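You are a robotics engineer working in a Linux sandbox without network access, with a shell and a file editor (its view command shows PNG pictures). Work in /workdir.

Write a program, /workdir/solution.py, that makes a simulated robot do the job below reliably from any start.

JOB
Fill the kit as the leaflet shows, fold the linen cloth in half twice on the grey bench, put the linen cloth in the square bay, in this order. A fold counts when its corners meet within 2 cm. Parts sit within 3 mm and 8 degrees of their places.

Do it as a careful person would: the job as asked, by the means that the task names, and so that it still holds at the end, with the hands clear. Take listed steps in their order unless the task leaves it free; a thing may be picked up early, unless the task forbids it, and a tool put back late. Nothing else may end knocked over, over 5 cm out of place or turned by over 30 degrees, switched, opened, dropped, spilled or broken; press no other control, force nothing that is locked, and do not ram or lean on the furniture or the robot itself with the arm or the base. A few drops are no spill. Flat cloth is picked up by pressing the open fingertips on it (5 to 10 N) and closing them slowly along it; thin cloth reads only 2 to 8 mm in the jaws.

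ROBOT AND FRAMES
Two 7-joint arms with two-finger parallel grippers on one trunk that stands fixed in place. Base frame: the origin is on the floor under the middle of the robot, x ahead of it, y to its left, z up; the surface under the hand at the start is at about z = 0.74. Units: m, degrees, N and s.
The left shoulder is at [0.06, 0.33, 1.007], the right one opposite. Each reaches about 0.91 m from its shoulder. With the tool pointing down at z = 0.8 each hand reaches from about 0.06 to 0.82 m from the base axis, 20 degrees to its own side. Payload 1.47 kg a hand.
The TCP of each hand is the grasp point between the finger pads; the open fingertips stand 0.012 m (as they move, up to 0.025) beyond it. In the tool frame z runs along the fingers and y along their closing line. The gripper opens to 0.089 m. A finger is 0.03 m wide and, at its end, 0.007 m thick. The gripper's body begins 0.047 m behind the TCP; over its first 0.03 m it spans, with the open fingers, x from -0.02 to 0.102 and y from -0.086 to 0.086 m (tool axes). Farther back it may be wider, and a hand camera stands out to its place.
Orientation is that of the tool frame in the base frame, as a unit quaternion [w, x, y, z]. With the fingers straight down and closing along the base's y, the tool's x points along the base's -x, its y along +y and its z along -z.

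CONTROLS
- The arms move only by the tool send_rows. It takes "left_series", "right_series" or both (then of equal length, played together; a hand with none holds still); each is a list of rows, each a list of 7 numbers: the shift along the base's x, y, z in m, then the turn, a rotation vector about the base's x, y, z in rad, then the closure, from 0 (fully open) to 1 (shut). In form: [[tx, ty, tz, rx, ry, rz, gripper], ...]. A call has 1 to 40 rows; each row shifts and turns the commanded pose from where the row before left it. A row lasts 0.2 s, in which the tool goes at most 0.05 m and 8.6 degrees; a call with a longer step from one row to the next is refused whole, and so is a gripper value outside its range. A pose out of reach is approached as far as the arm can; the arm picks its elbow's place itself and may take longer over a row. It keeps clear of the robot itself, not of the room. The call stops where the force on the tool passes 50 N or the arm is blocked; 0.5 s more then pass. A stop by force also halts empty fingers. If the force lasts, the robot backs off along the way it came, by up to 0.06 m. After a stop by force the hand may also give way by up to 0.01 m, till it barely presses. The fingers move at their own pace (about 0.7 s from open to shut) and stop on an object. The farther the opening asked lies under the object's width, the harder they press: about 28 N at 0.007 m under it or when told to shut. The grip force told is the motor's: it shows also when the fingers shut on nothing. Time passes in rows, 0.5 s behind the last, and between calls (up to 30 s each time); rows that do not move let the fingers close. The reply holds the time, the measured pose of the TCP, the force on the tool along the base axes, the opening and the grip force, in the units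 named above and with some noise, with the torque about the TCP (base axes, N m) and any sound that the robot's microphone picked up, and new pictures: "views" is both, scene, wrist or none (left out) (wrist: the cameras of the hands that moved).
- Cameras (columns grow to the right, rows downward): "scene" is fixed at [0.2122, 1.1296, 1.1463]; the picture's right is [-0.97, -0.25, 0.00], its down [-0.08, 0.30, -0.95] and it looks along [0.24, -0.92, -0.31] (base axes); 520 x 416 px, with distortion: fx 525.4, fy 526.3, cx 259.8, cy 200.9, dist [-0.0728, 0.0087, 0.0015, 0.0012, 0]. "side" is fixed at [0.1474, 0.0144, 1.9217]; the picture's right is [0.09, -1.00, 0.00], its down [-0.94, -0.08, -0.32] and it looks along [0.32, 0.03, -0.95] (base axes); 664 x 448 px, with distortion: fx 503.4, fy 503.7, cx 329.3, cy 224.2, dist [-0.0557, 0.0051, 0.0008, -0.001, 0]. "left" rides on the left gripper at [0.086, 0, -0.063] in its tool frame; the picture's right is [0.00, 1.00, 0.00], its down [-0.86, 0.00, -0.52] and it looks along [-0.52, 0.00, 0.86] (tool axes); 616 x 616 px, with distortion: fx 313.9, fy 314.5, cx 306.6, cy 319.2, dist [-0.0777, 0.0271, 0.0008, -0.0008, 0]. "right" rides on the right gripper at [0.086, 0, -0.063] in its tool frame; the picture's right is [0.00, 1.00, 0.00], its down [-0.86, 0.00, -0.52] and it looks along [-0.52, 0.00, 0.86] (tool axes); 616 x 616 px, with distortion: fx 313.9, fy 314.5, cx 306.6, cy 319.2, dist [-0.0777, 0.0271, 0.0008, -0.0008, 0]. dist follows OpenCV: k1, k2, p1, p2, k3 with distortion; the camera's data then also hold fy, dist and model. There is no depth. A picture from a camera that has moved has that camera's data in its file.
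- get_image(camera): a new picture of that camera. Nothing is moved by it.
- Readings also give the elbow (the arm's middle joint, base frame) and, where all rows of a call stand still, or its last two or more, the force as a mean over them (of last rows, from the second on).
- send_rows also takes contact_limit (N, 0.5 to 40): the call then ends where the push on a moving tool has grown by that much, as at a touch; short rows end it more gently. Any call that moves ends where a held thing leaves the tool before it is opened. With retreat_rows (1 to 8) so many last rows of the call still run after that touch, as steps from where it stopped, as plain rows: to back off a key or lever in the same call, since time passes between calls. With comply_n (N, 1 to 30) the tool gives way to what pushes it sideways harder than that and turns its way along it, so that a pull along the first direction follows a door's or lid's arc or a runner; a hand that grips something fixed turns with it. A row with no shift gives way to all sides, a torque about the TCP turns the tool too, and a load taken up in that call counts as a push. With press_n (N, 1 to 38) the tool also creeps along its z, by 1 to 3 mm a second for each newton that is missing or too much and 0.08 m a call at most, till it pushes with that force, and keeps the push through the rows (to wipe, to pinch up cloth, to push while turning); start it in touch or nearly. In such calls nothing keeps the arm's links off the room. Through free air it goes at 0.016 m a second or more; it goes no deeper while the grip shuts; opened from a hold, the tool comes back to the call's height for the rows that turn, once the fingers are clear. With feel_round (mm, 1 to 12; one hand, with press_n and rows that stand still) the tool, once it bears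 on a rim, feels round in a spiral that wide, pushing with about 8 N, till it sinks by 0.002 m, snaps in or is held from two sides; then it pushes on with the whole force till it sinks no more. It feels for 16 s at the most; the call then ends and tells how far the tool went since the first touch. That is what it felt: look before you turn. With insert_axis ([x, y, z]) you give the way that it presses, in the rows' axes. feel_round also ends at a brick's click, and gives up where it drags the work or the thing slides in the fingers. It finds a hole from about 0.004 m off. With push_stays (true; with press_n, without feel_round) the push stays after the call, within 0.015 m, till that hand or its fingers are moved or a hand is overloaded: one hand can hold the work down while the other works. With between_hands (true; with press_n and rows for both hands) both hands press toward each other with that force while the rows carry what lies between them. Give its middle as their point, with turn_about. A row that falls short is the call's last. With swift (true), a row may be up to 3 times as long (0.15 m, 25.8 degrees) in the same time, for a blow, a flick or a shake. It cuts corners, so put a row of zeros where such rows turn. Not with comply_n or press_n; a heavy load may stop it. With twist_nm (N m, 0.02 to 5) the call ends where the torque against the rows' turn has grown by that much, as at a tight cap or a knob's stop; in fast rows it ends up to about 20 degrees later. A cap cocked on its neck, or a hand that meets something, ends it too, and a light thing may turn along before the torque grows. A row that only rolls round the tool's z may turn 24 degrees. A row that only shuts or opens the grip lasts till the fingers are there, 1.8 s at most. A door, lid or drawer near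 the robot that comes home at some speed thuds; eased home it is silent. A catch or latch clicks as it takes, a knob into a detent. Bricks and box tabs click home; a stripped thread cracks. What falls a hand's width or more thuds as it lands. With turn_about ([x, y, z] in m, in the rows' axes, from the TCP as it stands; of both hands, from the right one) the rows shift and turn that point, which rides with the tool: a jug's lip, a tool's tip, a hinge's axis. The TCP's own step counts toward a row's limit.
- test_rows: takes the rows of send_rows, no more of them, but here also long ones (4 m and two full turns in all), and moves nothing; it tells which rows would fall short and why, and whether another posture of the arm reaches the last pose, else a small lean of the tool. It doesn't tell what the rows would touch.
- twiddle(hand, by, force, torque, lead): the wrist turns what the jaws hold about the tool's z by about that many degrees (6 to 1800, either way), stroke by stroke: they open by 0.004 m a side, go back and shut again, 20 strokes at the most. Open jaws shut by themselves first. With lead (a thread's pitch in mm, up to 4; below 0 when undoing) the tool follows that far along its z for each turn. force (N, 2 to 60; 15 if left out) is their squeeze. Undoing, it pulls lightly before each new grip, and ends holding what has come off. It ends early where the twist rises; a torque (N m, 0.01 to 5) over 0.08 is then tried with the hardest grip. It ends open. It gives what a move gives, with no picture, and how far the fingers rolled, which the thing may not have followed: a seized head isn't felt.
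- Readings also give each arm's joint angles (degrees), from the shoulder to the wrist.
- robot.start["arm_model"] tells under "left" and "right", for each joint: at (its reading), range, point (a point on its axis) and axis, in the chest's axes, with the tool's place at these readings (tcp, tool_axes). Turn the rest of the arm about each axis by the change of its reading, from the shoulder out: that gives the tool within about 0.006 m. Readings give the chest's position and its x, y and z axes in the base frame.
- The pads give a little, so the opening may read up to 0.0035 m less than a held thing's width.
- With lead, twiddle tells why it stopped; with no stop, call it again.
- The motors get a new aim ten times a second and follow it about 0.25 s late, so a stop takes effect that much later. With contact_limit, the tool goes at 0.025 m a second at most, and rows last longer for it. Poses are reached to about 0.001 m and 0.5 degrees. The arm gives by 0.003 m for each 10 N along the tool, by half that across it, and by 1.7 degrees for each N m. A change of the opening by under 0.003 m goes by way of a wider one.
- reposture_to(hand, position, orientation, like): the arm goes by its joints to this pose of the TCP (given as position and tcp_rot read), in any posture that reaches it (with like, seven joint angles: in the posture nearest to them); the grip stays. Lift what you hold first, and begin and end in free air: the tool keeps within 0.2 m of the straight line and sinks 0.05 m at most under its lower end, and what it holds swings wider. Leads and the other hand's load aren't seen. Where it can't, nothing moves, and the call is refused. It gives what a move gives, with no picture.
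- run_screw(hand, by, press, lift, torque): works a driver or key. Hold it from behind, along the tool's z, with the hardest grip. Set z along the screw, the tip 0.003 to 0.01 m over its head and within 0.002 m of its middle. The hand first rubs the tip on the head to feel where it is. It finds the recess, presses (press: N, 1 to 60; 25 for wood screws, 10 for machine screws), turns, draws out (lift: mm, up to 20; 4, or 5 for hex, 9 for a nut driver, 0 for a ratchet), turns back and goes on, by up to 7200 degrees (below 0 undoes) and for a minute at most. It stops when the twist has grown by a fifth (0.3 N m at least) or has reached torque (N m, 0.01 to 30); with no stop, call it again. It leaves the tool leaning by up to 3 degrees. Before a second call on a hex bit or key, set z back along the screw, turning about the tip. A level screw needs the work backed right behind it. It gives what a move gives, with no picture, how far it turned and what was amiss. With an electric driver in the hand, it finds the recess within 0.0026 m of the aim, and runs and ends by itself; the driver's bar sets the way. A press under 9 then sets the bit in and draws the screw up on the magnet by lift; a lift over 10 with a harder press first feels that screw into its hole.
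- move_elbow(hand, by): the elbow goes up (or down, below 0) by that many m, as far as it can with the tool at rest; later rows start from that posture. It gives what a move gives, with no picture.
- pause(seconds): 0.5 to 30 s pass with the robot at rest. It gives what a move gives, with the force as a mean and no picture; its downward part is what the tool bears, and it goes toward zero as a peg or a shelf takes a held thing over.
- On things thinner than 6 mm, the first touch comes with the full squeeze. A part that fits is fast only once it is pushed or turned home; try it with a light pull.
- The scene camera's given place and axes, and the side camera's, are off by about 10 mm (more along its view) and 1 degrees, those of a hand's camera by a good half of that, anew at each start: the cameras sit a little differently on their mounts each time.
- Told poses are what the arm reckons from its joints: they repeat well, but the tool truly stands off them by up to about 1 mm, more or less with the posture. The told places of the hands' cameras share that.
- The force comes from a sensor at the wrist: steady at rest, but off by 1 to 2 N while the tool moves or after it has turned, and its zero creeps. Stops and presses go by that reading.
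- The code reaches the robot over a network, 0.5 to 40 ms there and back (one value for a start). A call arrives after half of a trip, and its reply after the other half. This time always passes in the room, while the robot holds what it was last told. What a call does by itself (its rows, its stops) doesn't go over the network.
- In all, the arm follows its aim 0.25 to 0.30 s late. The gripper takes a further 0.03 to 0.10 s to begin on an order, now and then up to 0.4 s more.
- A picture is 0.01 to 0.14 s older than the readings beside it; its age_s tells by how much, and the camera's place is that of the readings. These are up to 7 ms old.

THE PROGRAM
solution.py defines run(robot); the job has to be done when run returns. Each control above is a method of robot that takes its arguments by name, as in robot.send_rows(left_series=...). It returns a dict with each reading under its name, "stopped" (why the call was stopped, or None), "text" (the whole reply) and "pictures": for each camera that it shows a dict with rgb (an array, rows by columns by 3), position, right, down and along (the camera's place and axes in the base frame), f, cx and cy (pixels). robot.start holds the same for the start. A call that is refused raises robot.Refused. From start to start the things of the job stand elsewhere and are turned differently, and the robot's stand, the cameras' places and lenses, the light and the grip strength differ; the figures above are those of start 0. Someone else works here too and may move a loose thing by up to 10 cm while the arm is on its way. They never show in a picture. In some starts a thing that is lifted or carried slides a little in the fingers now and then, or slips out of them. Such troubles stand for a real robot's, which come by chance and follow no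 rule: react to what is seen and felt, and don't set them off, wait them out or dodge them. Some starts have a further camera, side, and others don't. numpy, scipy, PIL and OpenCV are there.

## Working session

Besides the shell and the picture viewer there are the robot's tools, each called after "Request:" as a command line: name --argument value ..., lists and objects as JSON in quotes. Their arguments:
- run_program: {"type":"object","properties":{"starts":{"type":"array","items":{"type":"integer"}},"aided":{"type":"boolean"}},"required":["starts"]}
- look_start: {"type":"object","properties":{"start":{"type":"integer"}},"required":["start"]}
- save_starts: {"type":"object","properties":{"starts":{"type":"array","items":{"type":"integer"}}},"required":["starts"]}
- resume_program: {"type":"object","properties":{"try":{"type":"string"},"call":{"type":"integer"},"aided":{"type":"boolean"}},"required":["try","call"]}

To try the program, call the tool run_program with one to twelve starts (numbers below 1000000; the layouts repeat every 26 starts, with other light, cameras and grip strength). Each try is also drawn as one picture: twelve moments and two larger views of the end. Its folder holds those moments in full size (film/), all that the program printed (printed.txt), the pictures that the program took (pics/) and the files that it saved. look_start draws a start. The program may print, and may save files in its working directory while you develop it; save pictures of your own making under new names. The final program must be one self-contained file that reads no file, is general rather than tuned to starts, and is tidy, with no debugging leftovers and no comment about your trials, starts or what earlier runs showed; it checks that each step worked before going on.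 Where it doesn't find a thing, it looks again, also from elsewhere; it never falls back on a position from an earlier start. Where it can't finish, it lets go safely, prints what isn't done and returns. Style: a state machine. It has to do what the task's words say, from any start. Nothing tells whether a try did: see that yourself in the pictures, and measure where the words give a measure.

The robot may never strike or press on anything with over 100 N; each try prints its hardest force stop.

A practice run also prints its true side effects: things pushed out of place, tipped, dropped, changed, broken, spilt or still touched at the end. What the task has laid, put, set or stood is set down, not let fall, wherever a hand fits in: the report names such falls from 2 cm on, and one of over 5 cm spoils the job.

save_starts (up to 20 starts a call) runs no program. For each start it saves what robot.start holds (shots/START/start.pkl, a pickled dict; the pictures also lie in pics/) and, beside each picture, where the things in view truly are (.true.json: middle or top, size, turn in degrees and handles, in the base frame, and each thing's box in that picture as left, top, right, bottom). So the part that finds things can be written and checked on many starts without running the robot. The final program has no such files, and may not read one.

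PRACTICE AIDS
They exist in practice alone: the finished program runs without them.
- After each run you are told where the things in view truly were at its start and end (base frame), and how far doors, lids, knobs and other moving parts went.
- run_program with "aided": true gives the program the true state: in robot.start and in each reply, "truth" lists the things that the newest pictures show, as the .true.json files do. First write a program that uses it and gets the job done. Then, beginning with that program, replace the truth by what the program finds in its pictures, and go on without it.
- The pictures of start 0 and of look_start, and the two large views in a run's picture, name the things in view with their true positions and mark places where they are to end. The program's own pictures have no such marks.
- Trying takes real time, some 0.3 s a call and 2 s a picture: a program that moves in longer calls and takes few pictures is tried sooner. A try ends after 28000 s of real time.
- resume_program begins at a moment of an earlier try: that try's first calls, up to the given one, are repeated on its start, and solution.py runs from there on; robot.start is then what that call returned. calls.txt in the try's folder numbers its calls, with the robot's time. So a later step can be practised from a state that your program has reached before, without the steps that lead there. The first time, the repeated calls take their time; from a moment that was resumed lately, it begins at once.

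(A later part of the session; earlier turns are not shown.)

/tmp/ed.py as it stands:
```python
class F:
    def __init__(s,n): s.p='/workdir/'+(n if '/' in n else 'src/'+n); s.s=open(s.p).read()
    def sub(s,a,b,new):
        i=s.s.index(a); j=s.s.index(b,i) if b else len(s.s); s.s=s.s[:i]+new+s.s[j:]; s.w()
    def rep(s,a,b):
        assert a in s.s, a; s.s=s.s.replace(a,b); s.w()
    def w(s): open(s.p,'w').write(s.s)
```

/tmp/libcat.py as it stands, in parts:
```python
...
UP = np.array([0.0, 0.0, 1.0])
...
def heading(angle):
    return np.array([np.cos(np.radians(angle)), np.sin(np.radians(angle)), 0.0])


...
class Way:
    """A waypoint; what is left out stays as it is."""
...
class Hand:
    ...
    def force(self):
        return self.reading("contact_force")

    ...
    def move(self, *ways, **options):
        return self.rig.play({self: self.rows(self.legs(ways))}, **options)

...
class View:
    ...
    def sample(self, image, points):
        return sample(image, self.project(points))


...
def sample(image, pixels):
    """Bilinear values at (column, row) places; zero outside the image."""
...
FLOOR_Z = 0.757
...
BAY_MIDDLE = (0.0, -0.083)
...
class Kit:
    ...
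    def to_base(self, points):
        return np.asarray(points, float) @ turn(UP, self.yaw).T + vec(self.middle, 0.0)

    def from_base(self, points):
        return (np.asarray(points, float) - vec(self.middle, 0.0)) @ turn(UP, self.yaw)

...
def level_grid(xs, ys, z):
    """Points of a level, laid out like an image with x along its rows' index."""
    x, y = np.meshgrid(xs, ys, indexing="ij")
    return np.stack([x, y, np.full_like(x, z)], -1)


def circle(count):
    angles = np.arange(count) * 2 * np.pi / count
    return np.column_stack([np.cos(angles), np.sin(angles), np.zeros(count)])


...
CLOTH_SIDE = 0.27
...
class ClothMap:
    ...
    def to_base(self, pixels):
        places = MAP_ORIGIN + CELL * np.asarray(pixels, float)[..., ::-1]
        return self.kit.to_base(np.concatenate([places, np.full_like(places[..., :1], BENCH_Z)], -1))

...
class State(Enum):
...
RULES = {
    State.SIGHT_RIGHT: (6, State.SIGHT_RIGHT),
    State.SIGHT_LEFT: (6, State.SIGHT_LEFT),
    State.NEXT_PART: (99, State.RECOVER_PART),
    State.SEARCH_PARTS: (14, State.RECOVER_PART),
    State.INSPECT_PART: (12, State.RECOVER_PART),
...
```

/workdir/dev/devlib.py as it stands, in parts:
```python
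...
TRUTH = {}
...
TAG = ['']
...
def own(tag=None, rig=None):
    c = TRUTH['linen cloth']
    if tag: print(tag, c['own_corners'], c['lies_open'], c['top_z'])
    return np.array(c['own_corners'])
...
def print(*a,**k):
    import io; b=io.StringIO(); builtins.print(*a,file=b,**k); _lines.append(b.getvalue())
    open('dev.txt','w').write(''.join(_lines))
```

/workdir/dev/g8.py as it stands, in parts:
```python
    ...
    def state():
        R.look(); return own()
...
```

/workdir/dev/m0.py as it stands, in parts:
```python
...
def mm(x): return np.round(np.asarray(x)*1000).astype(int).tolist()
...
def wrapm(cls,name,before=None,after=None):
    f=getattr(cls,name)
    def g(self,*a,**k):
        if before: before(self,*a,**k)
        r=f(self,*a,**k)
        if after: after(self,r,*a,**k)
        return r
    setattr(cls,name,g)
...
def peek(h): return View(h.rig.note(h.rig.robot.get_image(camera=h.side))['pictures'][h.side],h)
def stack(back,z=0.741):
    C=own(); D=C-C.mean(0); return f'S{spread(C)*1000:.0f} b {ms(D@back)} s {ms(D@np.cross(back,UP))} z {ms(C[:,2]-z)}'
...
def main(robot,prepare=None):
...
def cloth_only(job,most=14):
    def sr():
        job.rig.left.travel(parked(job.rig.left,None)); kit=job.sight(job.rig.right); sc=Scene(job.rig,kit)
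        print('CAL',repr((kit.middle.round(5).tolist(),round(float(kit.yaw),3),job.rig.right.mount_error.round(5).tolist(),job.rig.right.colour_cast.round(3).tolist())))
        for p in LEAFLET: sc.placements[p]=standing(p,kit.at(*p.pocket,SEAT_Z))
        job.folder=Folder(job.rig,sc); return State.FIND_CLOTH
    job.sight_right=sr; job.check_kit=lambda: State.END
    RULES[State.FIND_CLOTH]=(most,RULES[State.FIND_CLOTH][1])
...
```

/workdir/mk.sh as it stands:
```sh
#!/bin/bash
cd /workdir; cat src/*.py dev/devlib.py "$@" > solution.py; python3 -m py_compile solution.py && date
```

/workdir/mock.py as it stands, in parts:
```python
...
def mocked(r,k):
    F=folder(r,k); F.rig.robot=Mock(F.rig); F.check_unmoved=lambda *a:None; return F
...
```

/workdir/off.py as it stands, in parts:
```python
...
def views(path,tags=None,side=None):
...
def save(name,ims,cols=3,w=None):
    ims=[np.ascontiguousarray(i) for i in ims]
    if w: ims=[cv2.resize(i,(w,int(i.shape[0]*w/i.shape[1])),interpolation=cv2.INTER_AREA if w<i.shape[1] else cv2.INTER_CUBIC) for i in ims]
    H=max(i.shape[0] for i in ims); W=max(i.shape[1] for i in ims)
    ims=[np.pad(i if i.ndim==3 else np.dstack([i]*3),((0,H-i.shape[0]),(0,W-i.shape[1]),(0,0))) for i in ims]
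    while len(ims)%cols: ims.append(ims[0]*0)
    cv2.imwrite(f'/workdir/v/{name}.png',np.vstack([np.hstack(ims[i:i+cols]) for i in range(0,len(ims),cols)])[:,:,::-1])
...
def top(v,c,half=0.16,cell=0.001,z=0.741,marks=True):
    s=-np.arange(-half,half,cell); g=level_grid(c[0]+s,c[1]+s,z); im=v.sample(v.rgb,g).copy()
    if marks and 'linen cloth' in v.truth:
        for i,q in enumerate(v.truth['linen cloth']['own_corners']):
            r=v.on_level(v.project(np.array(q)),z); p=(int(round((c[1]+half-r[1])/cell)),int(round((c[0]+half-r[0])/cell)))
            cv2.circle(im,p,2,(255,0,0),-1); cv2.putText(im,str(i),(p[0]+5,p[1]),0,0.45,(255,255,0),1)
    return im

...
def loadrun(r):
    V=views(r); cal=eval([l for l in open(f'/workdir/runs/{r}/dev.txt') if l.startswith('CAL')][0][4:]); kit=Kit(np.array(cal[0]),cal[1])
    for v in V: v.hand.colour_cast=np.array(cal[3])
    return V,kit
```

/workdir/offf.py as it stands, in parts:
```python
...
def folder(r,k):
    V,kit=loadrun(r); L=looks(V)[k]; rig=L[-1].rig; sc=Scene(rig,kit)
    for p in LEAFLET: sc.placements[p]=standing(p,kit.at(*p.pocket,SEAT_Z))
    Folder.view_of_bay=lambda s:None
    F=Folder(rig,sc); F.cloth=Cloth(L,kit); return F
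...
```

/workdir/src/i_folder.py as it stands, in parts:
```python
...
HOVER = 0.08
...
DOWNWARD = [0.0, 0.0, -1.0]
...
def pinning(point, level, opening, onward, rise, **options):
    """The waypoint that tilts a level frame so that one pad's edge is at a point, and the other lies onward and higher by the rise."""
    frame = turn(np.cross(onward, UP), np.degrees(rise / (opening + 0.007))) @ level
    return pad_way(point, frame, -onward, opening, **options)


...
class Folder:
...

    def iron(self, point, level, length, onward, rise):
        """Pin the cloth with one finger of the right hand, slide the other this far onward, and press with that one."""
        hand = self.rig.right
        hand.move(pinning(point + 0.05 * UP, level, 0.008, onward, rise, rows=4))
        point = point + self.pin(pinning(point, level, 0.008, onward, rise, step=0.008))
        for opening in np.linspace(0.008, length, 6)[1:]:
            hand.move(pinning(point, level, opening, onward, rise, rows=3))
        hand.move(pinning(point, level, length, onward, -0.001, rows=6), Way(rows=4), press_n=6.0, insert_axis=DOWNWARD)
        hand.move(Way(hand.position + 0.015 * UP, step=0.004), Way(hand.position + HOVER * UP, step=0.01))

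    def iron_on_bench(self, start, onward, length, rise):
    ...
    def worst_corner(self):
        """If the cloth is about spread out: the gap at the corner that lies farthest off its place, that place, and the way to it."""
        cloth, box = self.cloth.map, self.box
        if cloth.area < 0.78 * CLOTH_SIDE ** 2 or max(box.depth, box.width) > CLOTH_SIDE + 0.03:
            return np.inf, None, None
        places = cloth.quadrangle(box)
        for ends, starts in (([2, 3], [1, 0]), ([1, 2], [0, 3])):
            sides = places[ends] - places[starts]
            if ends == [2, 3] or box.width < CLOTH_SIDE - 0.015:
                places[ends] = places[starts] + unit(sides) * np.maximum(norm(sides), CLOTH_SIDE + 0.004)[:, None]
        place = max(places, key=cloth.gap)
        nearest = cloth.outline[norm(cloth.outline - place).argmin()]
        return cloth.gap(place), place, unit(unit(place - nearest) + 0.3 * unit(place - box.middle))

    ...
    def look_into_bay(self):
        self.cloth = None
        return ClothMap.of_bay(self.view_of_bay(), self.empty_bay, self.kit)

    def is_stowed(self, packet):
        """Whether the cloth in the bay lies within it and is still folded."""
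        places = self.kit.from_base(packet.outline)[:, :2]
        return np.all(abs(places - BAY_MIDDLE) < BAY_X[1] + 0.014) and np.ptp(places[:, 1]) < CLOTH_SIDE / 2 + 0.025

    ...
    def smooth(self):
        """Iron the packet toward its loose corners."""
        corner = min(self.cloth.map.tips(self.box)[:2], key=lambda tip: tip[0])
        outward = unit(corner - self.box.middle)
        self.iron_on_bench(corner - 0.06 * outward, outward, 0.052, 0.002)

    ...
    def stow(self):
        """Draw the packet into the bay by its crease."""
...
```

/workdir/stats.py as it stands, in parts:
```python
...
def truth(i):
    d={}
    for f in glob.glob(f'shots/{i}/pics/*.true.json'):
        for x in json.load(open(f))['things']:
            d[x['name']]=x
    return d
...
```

```bash
cd /workdir && cat > t.py <<'E'
from off import *
ims=[]
for n in (31,42,48,61,65,74):
    r=f'116_start{n}'; V,kit=loadrun(r); v=V[-1]
    g=kit.to_base(level_grid(np.arange(-0.11,0.11,0.0005)[::-1],np.arange(-0.2,0.02,0.0005)[::-1],FLOOR_Z+0.005))
    im=np.ascontiguousarray(np.clip(v.sample(np.float32(v.rgb),g),0,255).astype(np.uint8))
    C=np.array(v.truth['linen cloth']['own_corners'])
    for i,c in enumerate(C):
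        c2=c+(c-v.place)*((FLOOR_Z+0.005-c[2])/(c[2]-v.place[2])); k=kit.from_base(c2)
        p=(int((0.02-k[1])/0.0005),int((0.11-k[0])/0.0005)); cv2.circle(im,p,2,(255,0,0),-1); cv2.putText(im,str(i),(p[0]+4,p[1]+4),0,0.4,(255,0,0))
    cv2.putText(im,str(n),(5,15),0,0.5,(255,255,255)); ims.append(im)
save('a',ims,3)
E
./py t.py; ls runs/116_start42/ runs/116_start42/film
```

```text
runs/116_start42/:
calls.txt
dev.txt
film
film.png
log.pkl
pics
printed.txt
solution.py

runs/116_start42/film:
00_0s.png
01_21s.png
02_46s.png
03_65s.png
04_98s.png
05_132s.png
06_158s.png
07_212s.png
08_252s.png
09_300s.png
10_372s.png
11_421s.png
```

View /workdir/v/a.png

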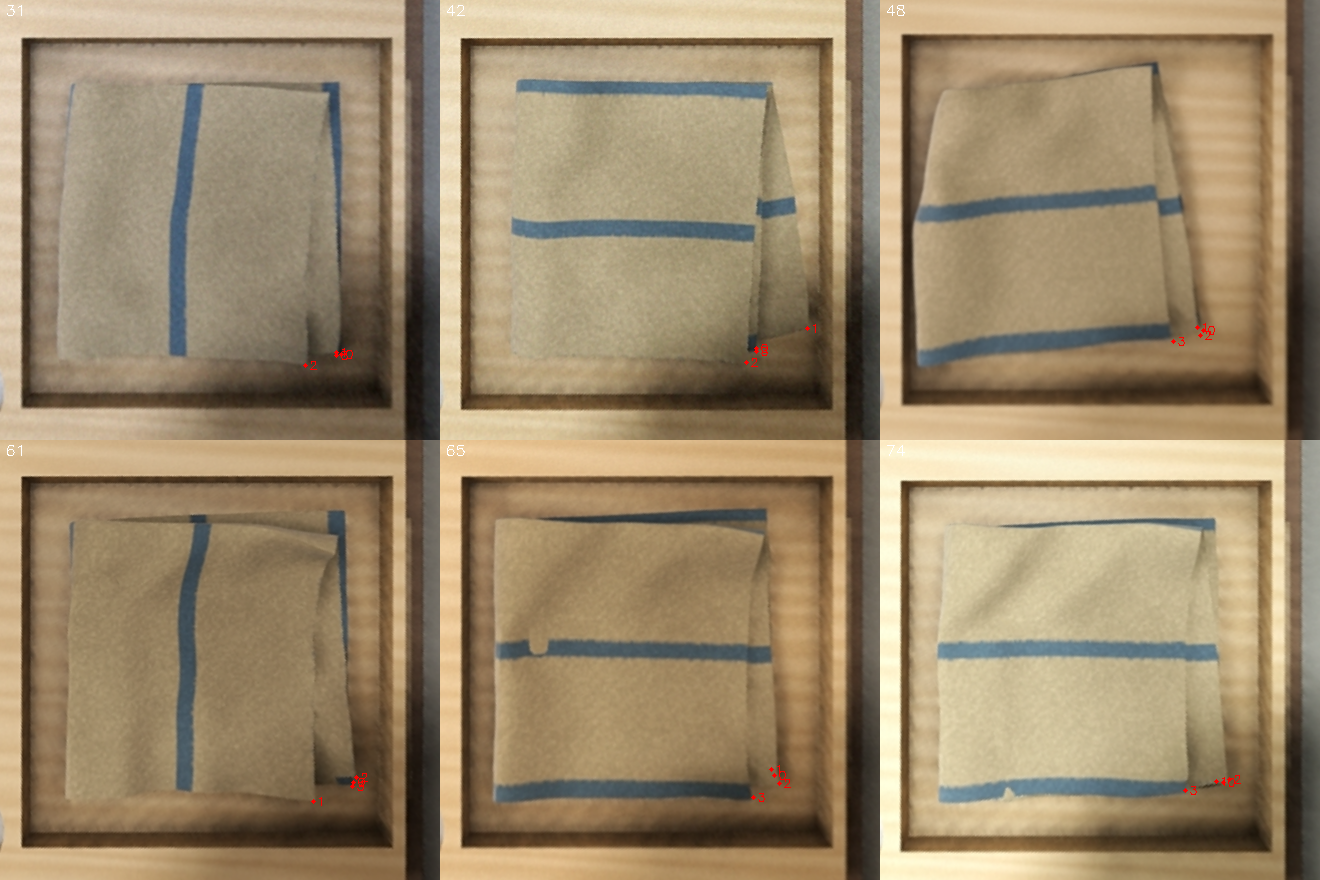

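```bash
cd /workdir && cat runs/114_start66/dev.txt | cut -c1-150; cat runs/115_start66/dev.txt | cut -c1-150; diff <(sed -n '/def grip_crease/,/^# ---- dev/p' runs/115_start66/solution.py | sed '/^# -----/,$d') <(sed -n '/def grip_crease/,$p' src/i_folder.py); sed -n '/^# ---- development/,$p' runs/115_start66/solution.py | tail -62; tail -32 runs/116_start74/calls.txt | cut -c1-220
```

```text
  a0.26 140x143 f0.96 PACKET S15 b -4,-5,4,4 s 3,-1,0,-2 z 0,1,1,12
  pin 64.4 F7 S15 b -4,-4,5,4 s 3,-1,0,-2 z 0,1,1,12 len 105,105,114,114 y -334 top 14
  arch 9.2 F8 S14 b -3,-3,3,2 s 3,-1,0,-3 z 0,1,1,12 len 81,81,87,86 y -337 top 30
  up 5.3 F0 S12 b -3,-3,1,4 s 2,-1,0,-3 z 0,1,1,8 len 78,77,80,78 y -275 top 79
  over 5.3 F0 S11 b 1,-4,1,3 s 2,-1,1,-2 z 0,1,2,10 len 79,75,79,78 y -70 top 57
  in 5.3 F0 S13 b 0,-4,1,2 s 2,0,1,-3 z 0,1,2,12 len 84,80,85,86 y -51 top 35
  pressed 2 5.3 F6 S14 b 0,-4,1,2 s 3,0,1,-3 z 0,1,2,12 len 84,80,85,86 y -50 top 32
  open 64.7 F9 S13 b 1,-3,1,2 s 2,0,0,-3 z 0,1,2,12 len 115,112,116,118 y -53 top 27
  free 63.4 F-0 S13 b 1,-3,1,3 s 2,0,1,-3 z 0,1,2,12 len 138,134,137,133 y -53 top 27
  end 88.8 F-0 S13 b 1,-3,1,3 s 2,0,1,-3 z 0,1,2,12 len 147,145,145,136 y -53 top 27
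  a0.26 139x142 f0.97 PACKET S15 b -4,-5,4,4 s 3,-1,0,-2 z 0,1,1,12
  free 63.4 F0 S14 b 0,-4,1,2 s 3,-1,2,-3 z 0,1,2,12 len 139,135,139,135 y -64 top 26
allows [np.True_, np.True_, np.True_, np.True_, np.True_, np.True_]
  pinned 8.3 F7 S14 b 0,-4,0,2 s 2,-1,1,-4 z 0,1,2,12 len 70,66,70,73 y -63 top 26
  iron 32.7 F6 S14 b 1,-4,1,2 s 2,0,1,-4 z 0,1,2,12 len 81,77,81,84 y -62 top 23
  iron 68.3 F7 S13 b 1,-2,2,0 s 2,-1,0,-3 z 0,1,2,12 len 91,88,92,92 y -53 top 25
  free 70.0 F0 S13 b 1,-2,2,-1 s 3,0,1,-2 z 0,1,2,12 len 117,114,116,108 y -51 top 25
  end 88.8 F0 S13 b 1,-2,2,-1 s 3,0,1,-2 z 0,1,2,12 len 146,144,144,133 y -51 top 25
0a1,39
>     def grip_crease(self):
>         """Pin the packet behind its crease and push the crease up to an arch against the pin; gives the pin, frame and way onward."""
>         hand, box, widest = self.rig.right, self.box, ARCH_LENGTH + 0.008
>         point = self.cloth.map.quadrangle(box)[2:].mean(0) + ARCH_LENGTH * box.back + 0.004 * UP
>         level, onward = slanted(hand, point, box.back, 0.0), -box.back
>         down = pinning(point, level, widest, onward, -0.0012, step=0.005)
>         if not self.planner.allows(hand, down):
>             raise Trouble("the hand cannot get at the crease")
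>         self.reach_for(down, point)
>         point += self.pin(down)
>         for opening in np.linspace(widest, 0.0, 7)[1:-1]:
>             hand.move(pinning(point, level, opening, onward, -0.0012, rows=3))
>         hand.move(Way(pinning(point, level, 0.004, onward, -0.0012).position, closure=closure_for(HOLD_OPENING)), Way(rows=2))
>         return point, level, onward
> 
>     def free_crease(self, point, level, onward):
>         """Open the fingers with the rear one pressed down, so that the layers behind it stay as they lie; then iron the arch."""
>         hand = self.rig.right
>         point = point + self.pin(replace(pinning(point, level, 0.006, onward, -0.0012), closure=None))
>         for opening in np.linspace(0.006, ARCH_LENGTH + 0.008, 5)[1:]:
>             hand.move(pinning(point, level, opening, onward, -0.0012, rows=3))
>         hand.move(Way(hand.position + 0.015 * UP, step=0.004), Way(hand.position + 0.06 * UP, step=0.01))
>         self.iron(point - 0.02 * onward + 0.006 * UP, level, 0.055, onward, 0.002)
> 
>     def stow(self):
>         """Draw the packet into the bay by its crease."""
>         hand, end, inward = self.rig.right, self.kit.at(*BAY_END), heading(self.kit.yaw + 90.0)
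>         point, level, onward = self.grip_crease()
>         if not 0.003 < hand.opening < 0.018:
>             self.free_crease(point + 0.003 * UP, level, onward)
>             raise Trouble("the fingers did not get all layers")
>         squared = turn(UP, bearing(inward) - bearing(onward)) @ level
>         ways = [pinning(point + 0.05 * UP + 0.04 * onward, level, 0.006, onward, -0.0012, step=0.005),
>                 *(pinning(end - short * inward + height * UP, squared, 0.006, inward, -0.0012, step=0.008) for short, height in BAY_PATH)]
>         hand.move(*(replace(way, closure=None) for way in ways), Way(rows=2))
>         self.check_held(hand)
>         self.free_crease(end + BAY_PATH[-1][1] * UP, squared, inward)
> 
> 
([0.46299, 0.17826], 0.033, [0.00277, 0.00285, 0.01402, -0.00174, 0.00026, 0.00408], [-0.014, 0.14]),
([0.51133, 0.02683], -0.011, [0.00294, -0.0029, -0.00573, 0.0077, -0.00298, 0.00914], [-0.202, 0.069]),
([0.56133, 0.02837], -0.083, [-0.00097, 0.00388, -0.00402, 0.00312, 0.00871, -0.01026], [0.058, -0.038]),
([0.46239, 0.12817], -0.038, [-0.00029, -0.00753, 0.00257, -0.00305, 0.00775, 0.00686], [-0.072, 0.069]),
([0.51216, 0.17708], 0.03, [-0.0014, -0.00237, -0.00286, 0.0098, 0.00641, 0.0005], [0.062, -0.035]),
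([0.46333, 0.07596], -0.091, [-0.00679, 0.00288, -5e-05, 0.01075, 0.01074, -0.00207], [-0.073, 0.089]),
([0.56193, 0.07658], -0.052, [-0.0031, 0.0034, -0.00924, 0.0009, 0.00513, -0.00284], [-0.139, 0.166]),
([0.36231, 0.07732], 0.012, [-0.00412, 0.00511, -0.00641, 0.00151, 0.00102, -0.01427], [0.049, -0.035]),
([0.51191, 0.02885], 0.032, [-0.00313, 0.00847, 0.00518, -0.00557, -5e-05, 0.0034], [-0.052, 0.077]),
]
ARG=dict(mode='slide')
def stow2(self,log=True,pinned=True,push=7.0):
    def pinning(point, back, opening, **options):
        return pad_way(point, slanted(hand, pin, back, np.degrees(0.0012 / (opening + 0.007))), back, opening, **options)
    hand, box = self.rig.right, self.box
    pin = self.cloth.map.quadrangle(box)[2:].mean(0) + ARCH_LENGTH * box.back + 0.004 * UP
    down = pinning(pin, box.back, ARCH_LENGTH + 0.008, step=0.005)
    self.reach_for(down, pin)
    hand.move(down)
    hand.move(Way(rows=8), press_n=8.0, insert_axis=DOWNWARD)
    if log: show('pin',hand,0.741)
    pin[2] += hand.position[2] - down.position[2]
    for opening in np.linspace(ARCH_LENGTH + 0.008, 0.0, 7)[1:-1]:
        hand.move(pinning(pin, box.back, opening, rows=3))
    hand.move(Way(pinning(pin, box.back, 0.004).position, closure=closure_for(HOLD_OPENING)), Way(rows=2))
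    if log: show('arch',hand,0.741)
    back, end = heading(self.kit.yaw - 90.0), self.kit.at(*BAY_END)
    carried = [pinning(pin + 0.05 * UP - 0.04 * box.back, box.back, 0.006, step=0.005),
               *(pinning(end + short * back + height * UP, back, 0.006, step=0.008) for short, height in BAY_PATH)]
    carried=[replace(way, closure=None) for way in carried]
    hand.move(carried[0])
    if log: show('up',hand,0.741)
    hand.move(*carried[1:3])
    if log: show('over',hand)
    hand.move(*carried[3:], Way(rows=2))
    if log: show('in',hand)
    pin = end + 0.004 * UP
    if pinned:
        z=hand.position[2]; hand.move(Way(rows=8), press_n=push, insert_axis=DOWNWARD); pin[2]+=0.004+hand.position[2]-z
        if log: show('pressed %.0f'%(1000*(pin[2]-FLOOR_Z)),hand)
        for opening in (0.02,0.035,0.05,0.063): hand.move(pinning(pin, back, opening, rows=3))
        if log: show('open',hand)
        hand.move(Way(hand.position+0.015*UP,step=0.004),Way(hand.position+0.08*UP,step=0.01))
    else:
        hand.move(pinning(pin + 0.006 * UP, back, 0.045, rows=8), pinning(pin + 0.018 * UP, back, 0.06, rows=4), pinning(pin + 0.08 * UP, back, 0.06, step=0.01))
    show('free',hand)
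def iron(F,mode,behind=0.02,high=0.002,last=0.07):
    R=F.rig.right; back=heading(F.kit.yaw-90); pin=F.kit.at(*BAY_END)+behind*back+0.008*UP
    def way(opening,rise,lift=0.0,**o): return pad_way(pin+lift*UP,slanted(R,pin,back,-np.degrees(np.arcsin(rise/(opening+0.007)))),back,opening,**o)
    if mode=='slide': steps=[(o,high) for o in np.linspace(0.008,last,6)]
    else: steps=[(0.045,0.032),(0.045,0.024),(0.047,0.016),(0.05,0.008),(0.055,0.002),(0.065,0.001)]
    print('allows',[F.planner.allows(R,way(*s)) for s in steps])
    R.move(way(*steps[0],0.05,rows=4),way(*steps[0],step=0.008))
    z=R.position[2]; R.move(Way(rows=8),press_n=7.0,insert_axis=DOWNWARD); pin[2]+=R.position[2]-z; show('pinned',R)
    for k,s in enumerate(steps[1:]):
        R.move(way(*s,rows=3))
        if k in (1,4): show('iron',R)
    R.move(Way(R.position+0.015*UP,step=0.004),Way(R.position+0.08*UP,step=0.01)); show('free',R)
BAY_END=(0.0,BAY_MIDDLE[1]+0.022,FLOOR_Z)
@guarded
def run(robot):
    job,F,R=resume(robot); F.look(); stow2(F,log=False); iron(F,**ARG); F.view_of_bay(); show('end',R)
201 401.4 s send_rows
202 402.8 s send_rows
203 405.0 s send_rows
204 406.8 s send_rows
205 408.0 s send_rows
206 409.2 s send_rows
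207 410.4 s send_rows
208 411.6 s send_rows
209 412.8 s send_rows
210 421.4 s send_rows
211 423.6 s send_rows
212 424.4 s send_rows
213 426.6 s send_rows
214 428.4 s send_rows
215 429.6 s send_rows
216 430.8 s send_rows
217 432.0 s send_rows
218 434.4 s send_rows
219 435.8 s send_rows
220 437.8 s send_rows
221 440.0 s send_rows
222 441.2 s send_rows
223 442.4 s send_rows
224 443.6 s send_rows
225 444.9 s send_rows
226 446.1 s send_rows
227 448.7 s send_rows
228 451.5 s send_rows
229 452.5 s send_rows
230 454.1 s reposture_to
231 455.1 s pause
232 455.1 s get_image
```

```bash
cd /workdir && grep -n "def show" -A6 runs/115_start66/solution.py; cat > t.py <<'E'
from off import *
ims=[]
for r in ('114_start66','115_start66'):
    V=views(r); ims+=[V[-2].rgb,V[-1].rgb, cv2.imread(sorted(glob.glob(f'runs/{r}/film/*'))[-1])[:,:,::-1]]
save('a',ims,3,w=520)
E
./py t.py
```

```text
2603:def show(tag,R,z=0.758):
2604-    peek(R); n=R.position+nip_offset(R.frame); C=own()
2605-    print(f'  {tag} {R.opening*1000:.1f} F{R.force[2]:.0f}',stack(heading(-90),z),'len',ms(norm(C-n)*0+np.hypot(C[:,1]-n[1],C[:,2]-n[2])),'y',mm(C.mean(0)[1]-KIT.middle[1]-BAY_MIDDLE[1]),'top',mm(TRUTH['linen cloth']['top_z']-z))
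2606-CALS=[
2607-([0.36253, 0.07692], 0.117, [-0.00087, -0.0008, 0.00785, -0.00418, 0.00847, -0.00495], [-0.077, 0.022]),
2608-([0.46299, 0.17826], 0.033, [0.00277, 0.00285, 0.01402, -0.00174, 0.00026, 0.00408], [-0.014, 0.14]),
2609-([0.51133, 0.02683], -0.011, [0.00294, -0.0029, -0.00573, 0.0077, -0.00298, 0.00914], [-0.202, 0.069]),
```

View /workdir/v/a.png

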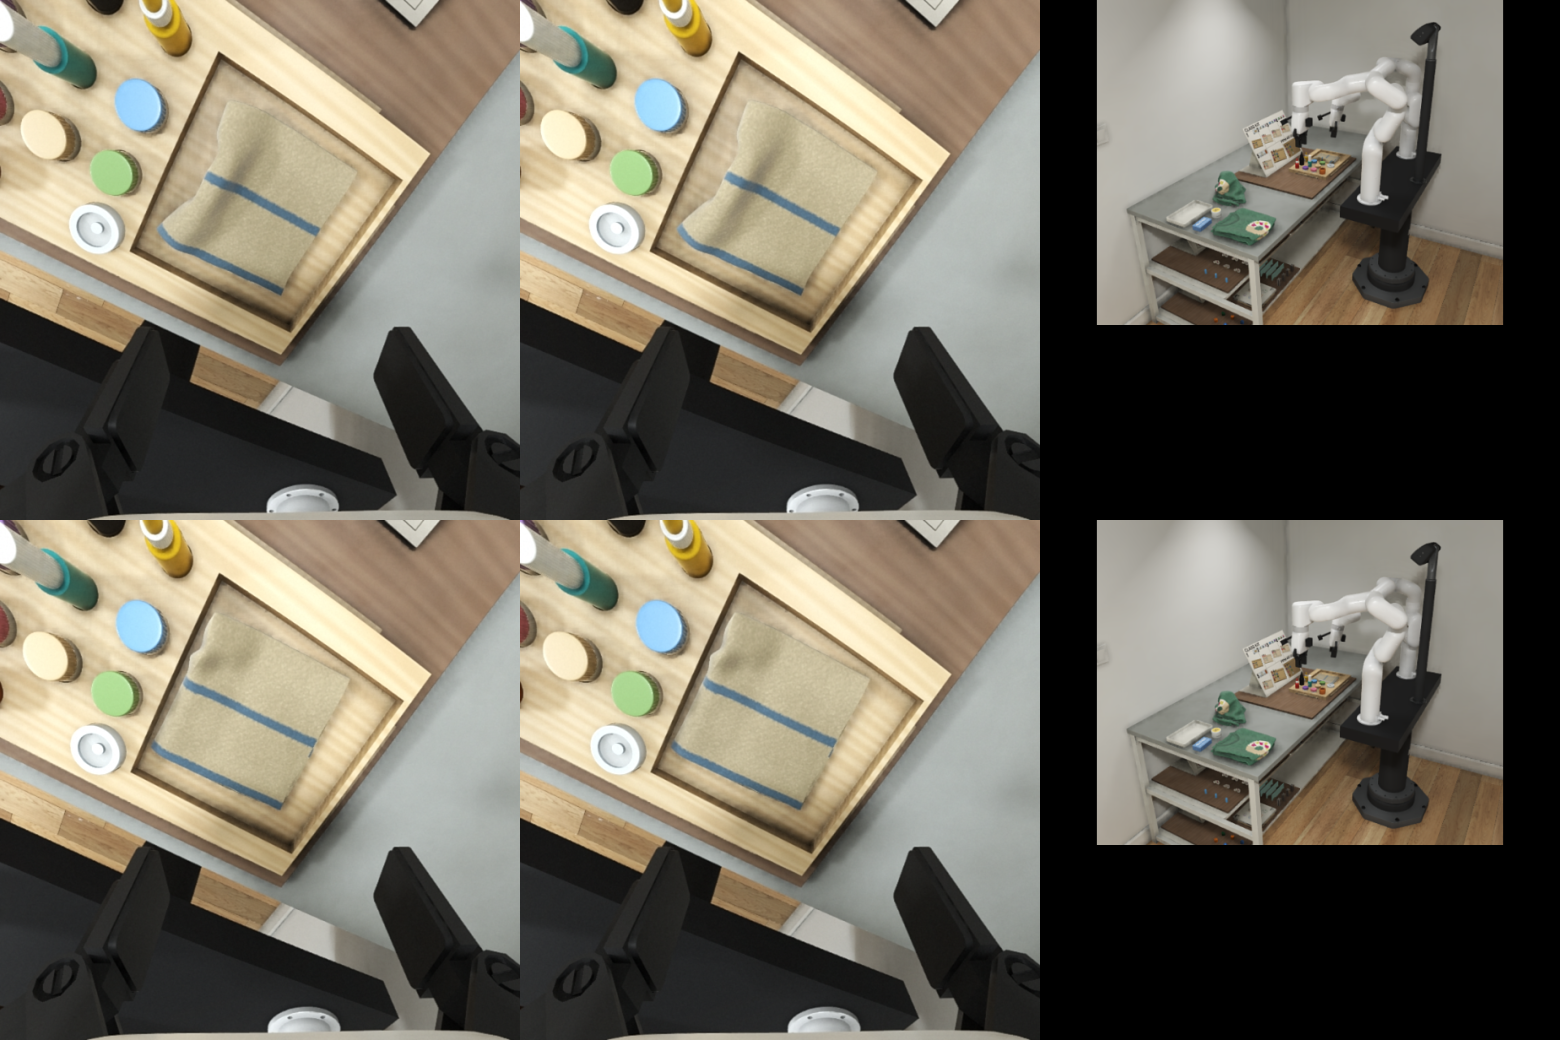

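```bash
cd /workdir && PYTHONPATH=/tmp python3 - <<'E'
from ed import F
f=F('i_folder.py')
f.rep("np.degrees(rise / (opening + 0.007))) @ level","min(np.degrees(rise / (opening + 0.007)), 7.5)) @ level")
f.rep("""            hand.move(pinning(point, level, opening, onward, rise, rows=3))
        hand.move(pinning(point, level, length, onward, -0.001, rows=6), Way(rows=4), press_n=6.0, insert_axis=DOWNWARD)
        hand.move(Way(hand.position + 0.015 * UP, step=0.004), Way(hand.position + HOVER * UP, step=0.01))
""","""            hand.move(pinning(point, level, opening, onward, rise, rows=2))
        hand.move(pinning(point, level, length, onward, -0.001, rows=6), Way(rows=4), press_n=6.0, insert_axis=DOWNWARD)
        self.unpin()
""")
f.rep("""    def iron(self, point,""","""    def unpin(self):
        \"\"\"Lift the open fingers off the cloth; the robot may take that for a loss of what it holds, and stop.\"\"\"
        hand = self.rig.right
        clear = hand.position + 0.06 * UP
        with suppress(Trouble):
            hand.move(Way(hand.position + 0.015 * UP, step=0.004), Way(clear, step=0.01))
        hand.move(Way(clear, step=0.01))

    def iron(self, point,""")
f.rep("""        hand.move(Way(hand.position + 0.015 * UP, step=0.004), Way(hand.position + 0.06 * UP, step=0.01))
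        self.iron(point - 0.02 * onward + 0.006 * UP, level, 0.055, onward, 0.002)""","""        self.unpin()
        self.iron(point - 0.02 * onward + 0.006 * UP, level, 0.055, onward, 0.007)""")
f.rep("outward, 0.052, 0.002)","outward, 0.052, 0.0035)")
f.rep("cloth.area < 0.78 * CLOTH_SIDE ** 2","cloth.area < 0.88 * CLOTH_SIDE ** 2")
E
cat > dev/m1.py <<'E'
JOB=[]
def show(tag,F):
    h=F.rig.right; peek(h); inbay=F.kit.from_base(h.position)[1]>-0.2; z=0.758 if inbay else 0.741
    print(f'   {tag} {h.opening*1000:.1f} F{h.force[2]:.0f}',stack(heading(-90),z),'y',mm(F.kit.from_base(own().mean(0))[1]-BAY_MIDDLE[1]),'top',mm(TRUTH['linen cloth']['top_z']-z))
wrapm(Folder,'grip_crease',after=lambda F,r:show('grip',F))
wrapm(Folder,'free_crease',before=lambda F,*a:show('in',F))
wrapm(Folder,'iron',before=lambda F,*a:TAG[0]=='stow_cloth' and show('free',F),after=lambda F,*a:TAG[0]=='stow_cloth' and show('ironed',F))
def prep(job):
    cloth_only(job,30)
    def cb():
        if job.folds==2: job.folder.is_stowed(job.folder.look_into_bay())
        return State.END
    job.check_bay=cb; job.give_up=lambda: State.END
    for n in ('open_cloth','drape_cloth','flatten_cloth','square_cloth'):
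        def w(f): return lambda: State.END if job.visits[State.FOLD_ONCE,None] or job.rig.state['t']>420 else f()
        setattr(job,n,w(getattr(job,n)))
    f0=job.fold_once
    job.fold_once=lambda: State.END if job.rig.state['t']>285 else f0()
    RULES[State.STOW_CLOTH]=(1,State.END)
def run(robot): main(robot,prep)
E
./mk.sh dev/m0.py dev/m1.py && cat > t.py <<'E'
import mock
from mock import *
mock.VERB=True
F=mocked('116_start74',6); F.back=heading(-90); F.smooth(); F.stow()
E
./py t.py | tail -32
```

```text
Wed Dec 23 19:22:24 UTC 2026
    right 1 [ 0.4558 -0.4657  0.8292] -41.0 [ 0.7 -0.6  0. ] 0.052 {}
    right 3 [ 0.4558 -0.4657  0.92  ] -41.0 [ 0.7 -0.6  0. ] 0.063 {}
    right 5 [ 0.4939 -0.3727  0.7829] -177.0 [-1.  -0.1  0. ] 0.063 {}
    right 4 [ 0.4939 -0.3727  0.7629] -177.0 [-1.  -0.1  0. ] 0.063 {}
    right 8 [ 0.4939 -0.3727  0.7629] -177.0 [-1.  -0.1  0. ] 0.063 {'press_n': 7.0, 'insert_axis': [0.0, 0.0, -1.0]}
    right 3 [ 0.4942 -0.3778  0.765 ] -177.0 [-1.2 -0.1  0. ] 0.0525 {}
    right 3 [ 0.4945 -0.3829  0.7667] -177.0 [-1.4 -0.1  0. ] 0.042 {}
    right 3 [ 0.4948 -0.388   0.7678] -177.0 [-1.8 -0.1  0. ] 0.0315 {}
    right 3 [ 0.4951 -0.3929  0.7684] -177.0 [-2.5 -0.1  0. ] 0.021 {}
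    right 3 [ 0.4953 -0.3975  0.7686] -177.0 [-3.9 -0.2  0. ] 0.0105 {}
    right 3 [ 0.4954 -0.3998  0.7684] -177.0 [-3.9 -0.2  0. ] 0.001 {}
    right 40 [ 0.5126 -0.1577  0.8115] -180.0 [-5.3 -0.   0. ] 0.001 {}
    right 8 [ 0.5124 -0.1277  0.7895] -180.0 [-5.3 -0.   0. ] 0.001 {}
    right 1 [ 0.5124 -0.1277  0.7895] -180.0 [-5.3 -0.   0. ] 0.001 {}
    right 8 [ 0.5124 -0.1277  0.7895] -180.0 [-5.3 -0.   0. ] 0.001 {'press_n': 7.0, 'insert_axis': [0.0, 0.0, -1.0]}
    right 3 [ 0.5123 -0.1218  0.7894] -180.0 [-2.5 -0.   0. ] 0.0202 {}
    right 3 [ 0.5123 -0.115   0.7885] -180.0 [-1.7 -0.   0. ] 0.0345 {}
    right 3 [ 0.5122 -0.1081  0.7867] -180.0 [-1.2 -0.   0. ] 0.0488 {}
    right 3 [ 0.5122 -0.1012  0.7839] -180.0 [-1. -0.  0.] 0.063 {}
    right 9 [ 0.5122 -0.1012  0.8439] -180.0 [-1. -0.  0.] 0.063 {}
    right 1 [ 0.5122 -0.1012  0.8439] -180.0 [-1. -0.  0.] 0.063 {}
    right 4 [ 0.5125 -0.1523  0.8462] -180.0 [ 7.5  0.  -0. ] 0.008 {}
    right 7 [ 0.5125 -0.1523  0.7962] -180.0 [ 7.5  0.  -0. ] 0.008 {}
    right 8 [ 0.5125 -0.1523  0.7962] -180.0 [ 7.5  0.  -0. ] 0.008 {'press_n': 7.0, 'insert_axis': [0.0, 0.0, -1.0]}
    right 2 [ 0.5125 -0.1476  0.7969] -180.0 [ 7.5  0.  -0. ] 0.0174 {}
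    right 2 [ 0.5125 -0.1429  0.7972] -180.0 [ 7.5  0.  -0. ] 0.0268 {}
    right 2 [ 0.5124 -0.1381  0.797 ] -180.0 [ 7.5  0.  -0. ] 0.0362 {}
    right 2 [ 0.5124 -0.1333  0.7965] -180.0 [ 7.5  0.  -0. ] 0.0456 {}
    right 2 [ 0.5124 -0.128   0.7951] -180.0 [ 6.5  0.  -0. ] 0.055 {}
    right 10 [ 0.5124 -0.1251  0.7916] -180.0 [-0.9 -0.   0. ] 0.055 {'press_n': 6.0, 'insert_axis': [0.0, 0.0, -1.0]}
    right 9 [ 0.5124 -0.1251  0.8516] -180.0 [-0.9 -0.   0. ] 0.055 {}
    right 1 [ 0.5124 -0.1251  0.8516] -180.0 [-0.9 -0.   0. ] 0.055 {}
```

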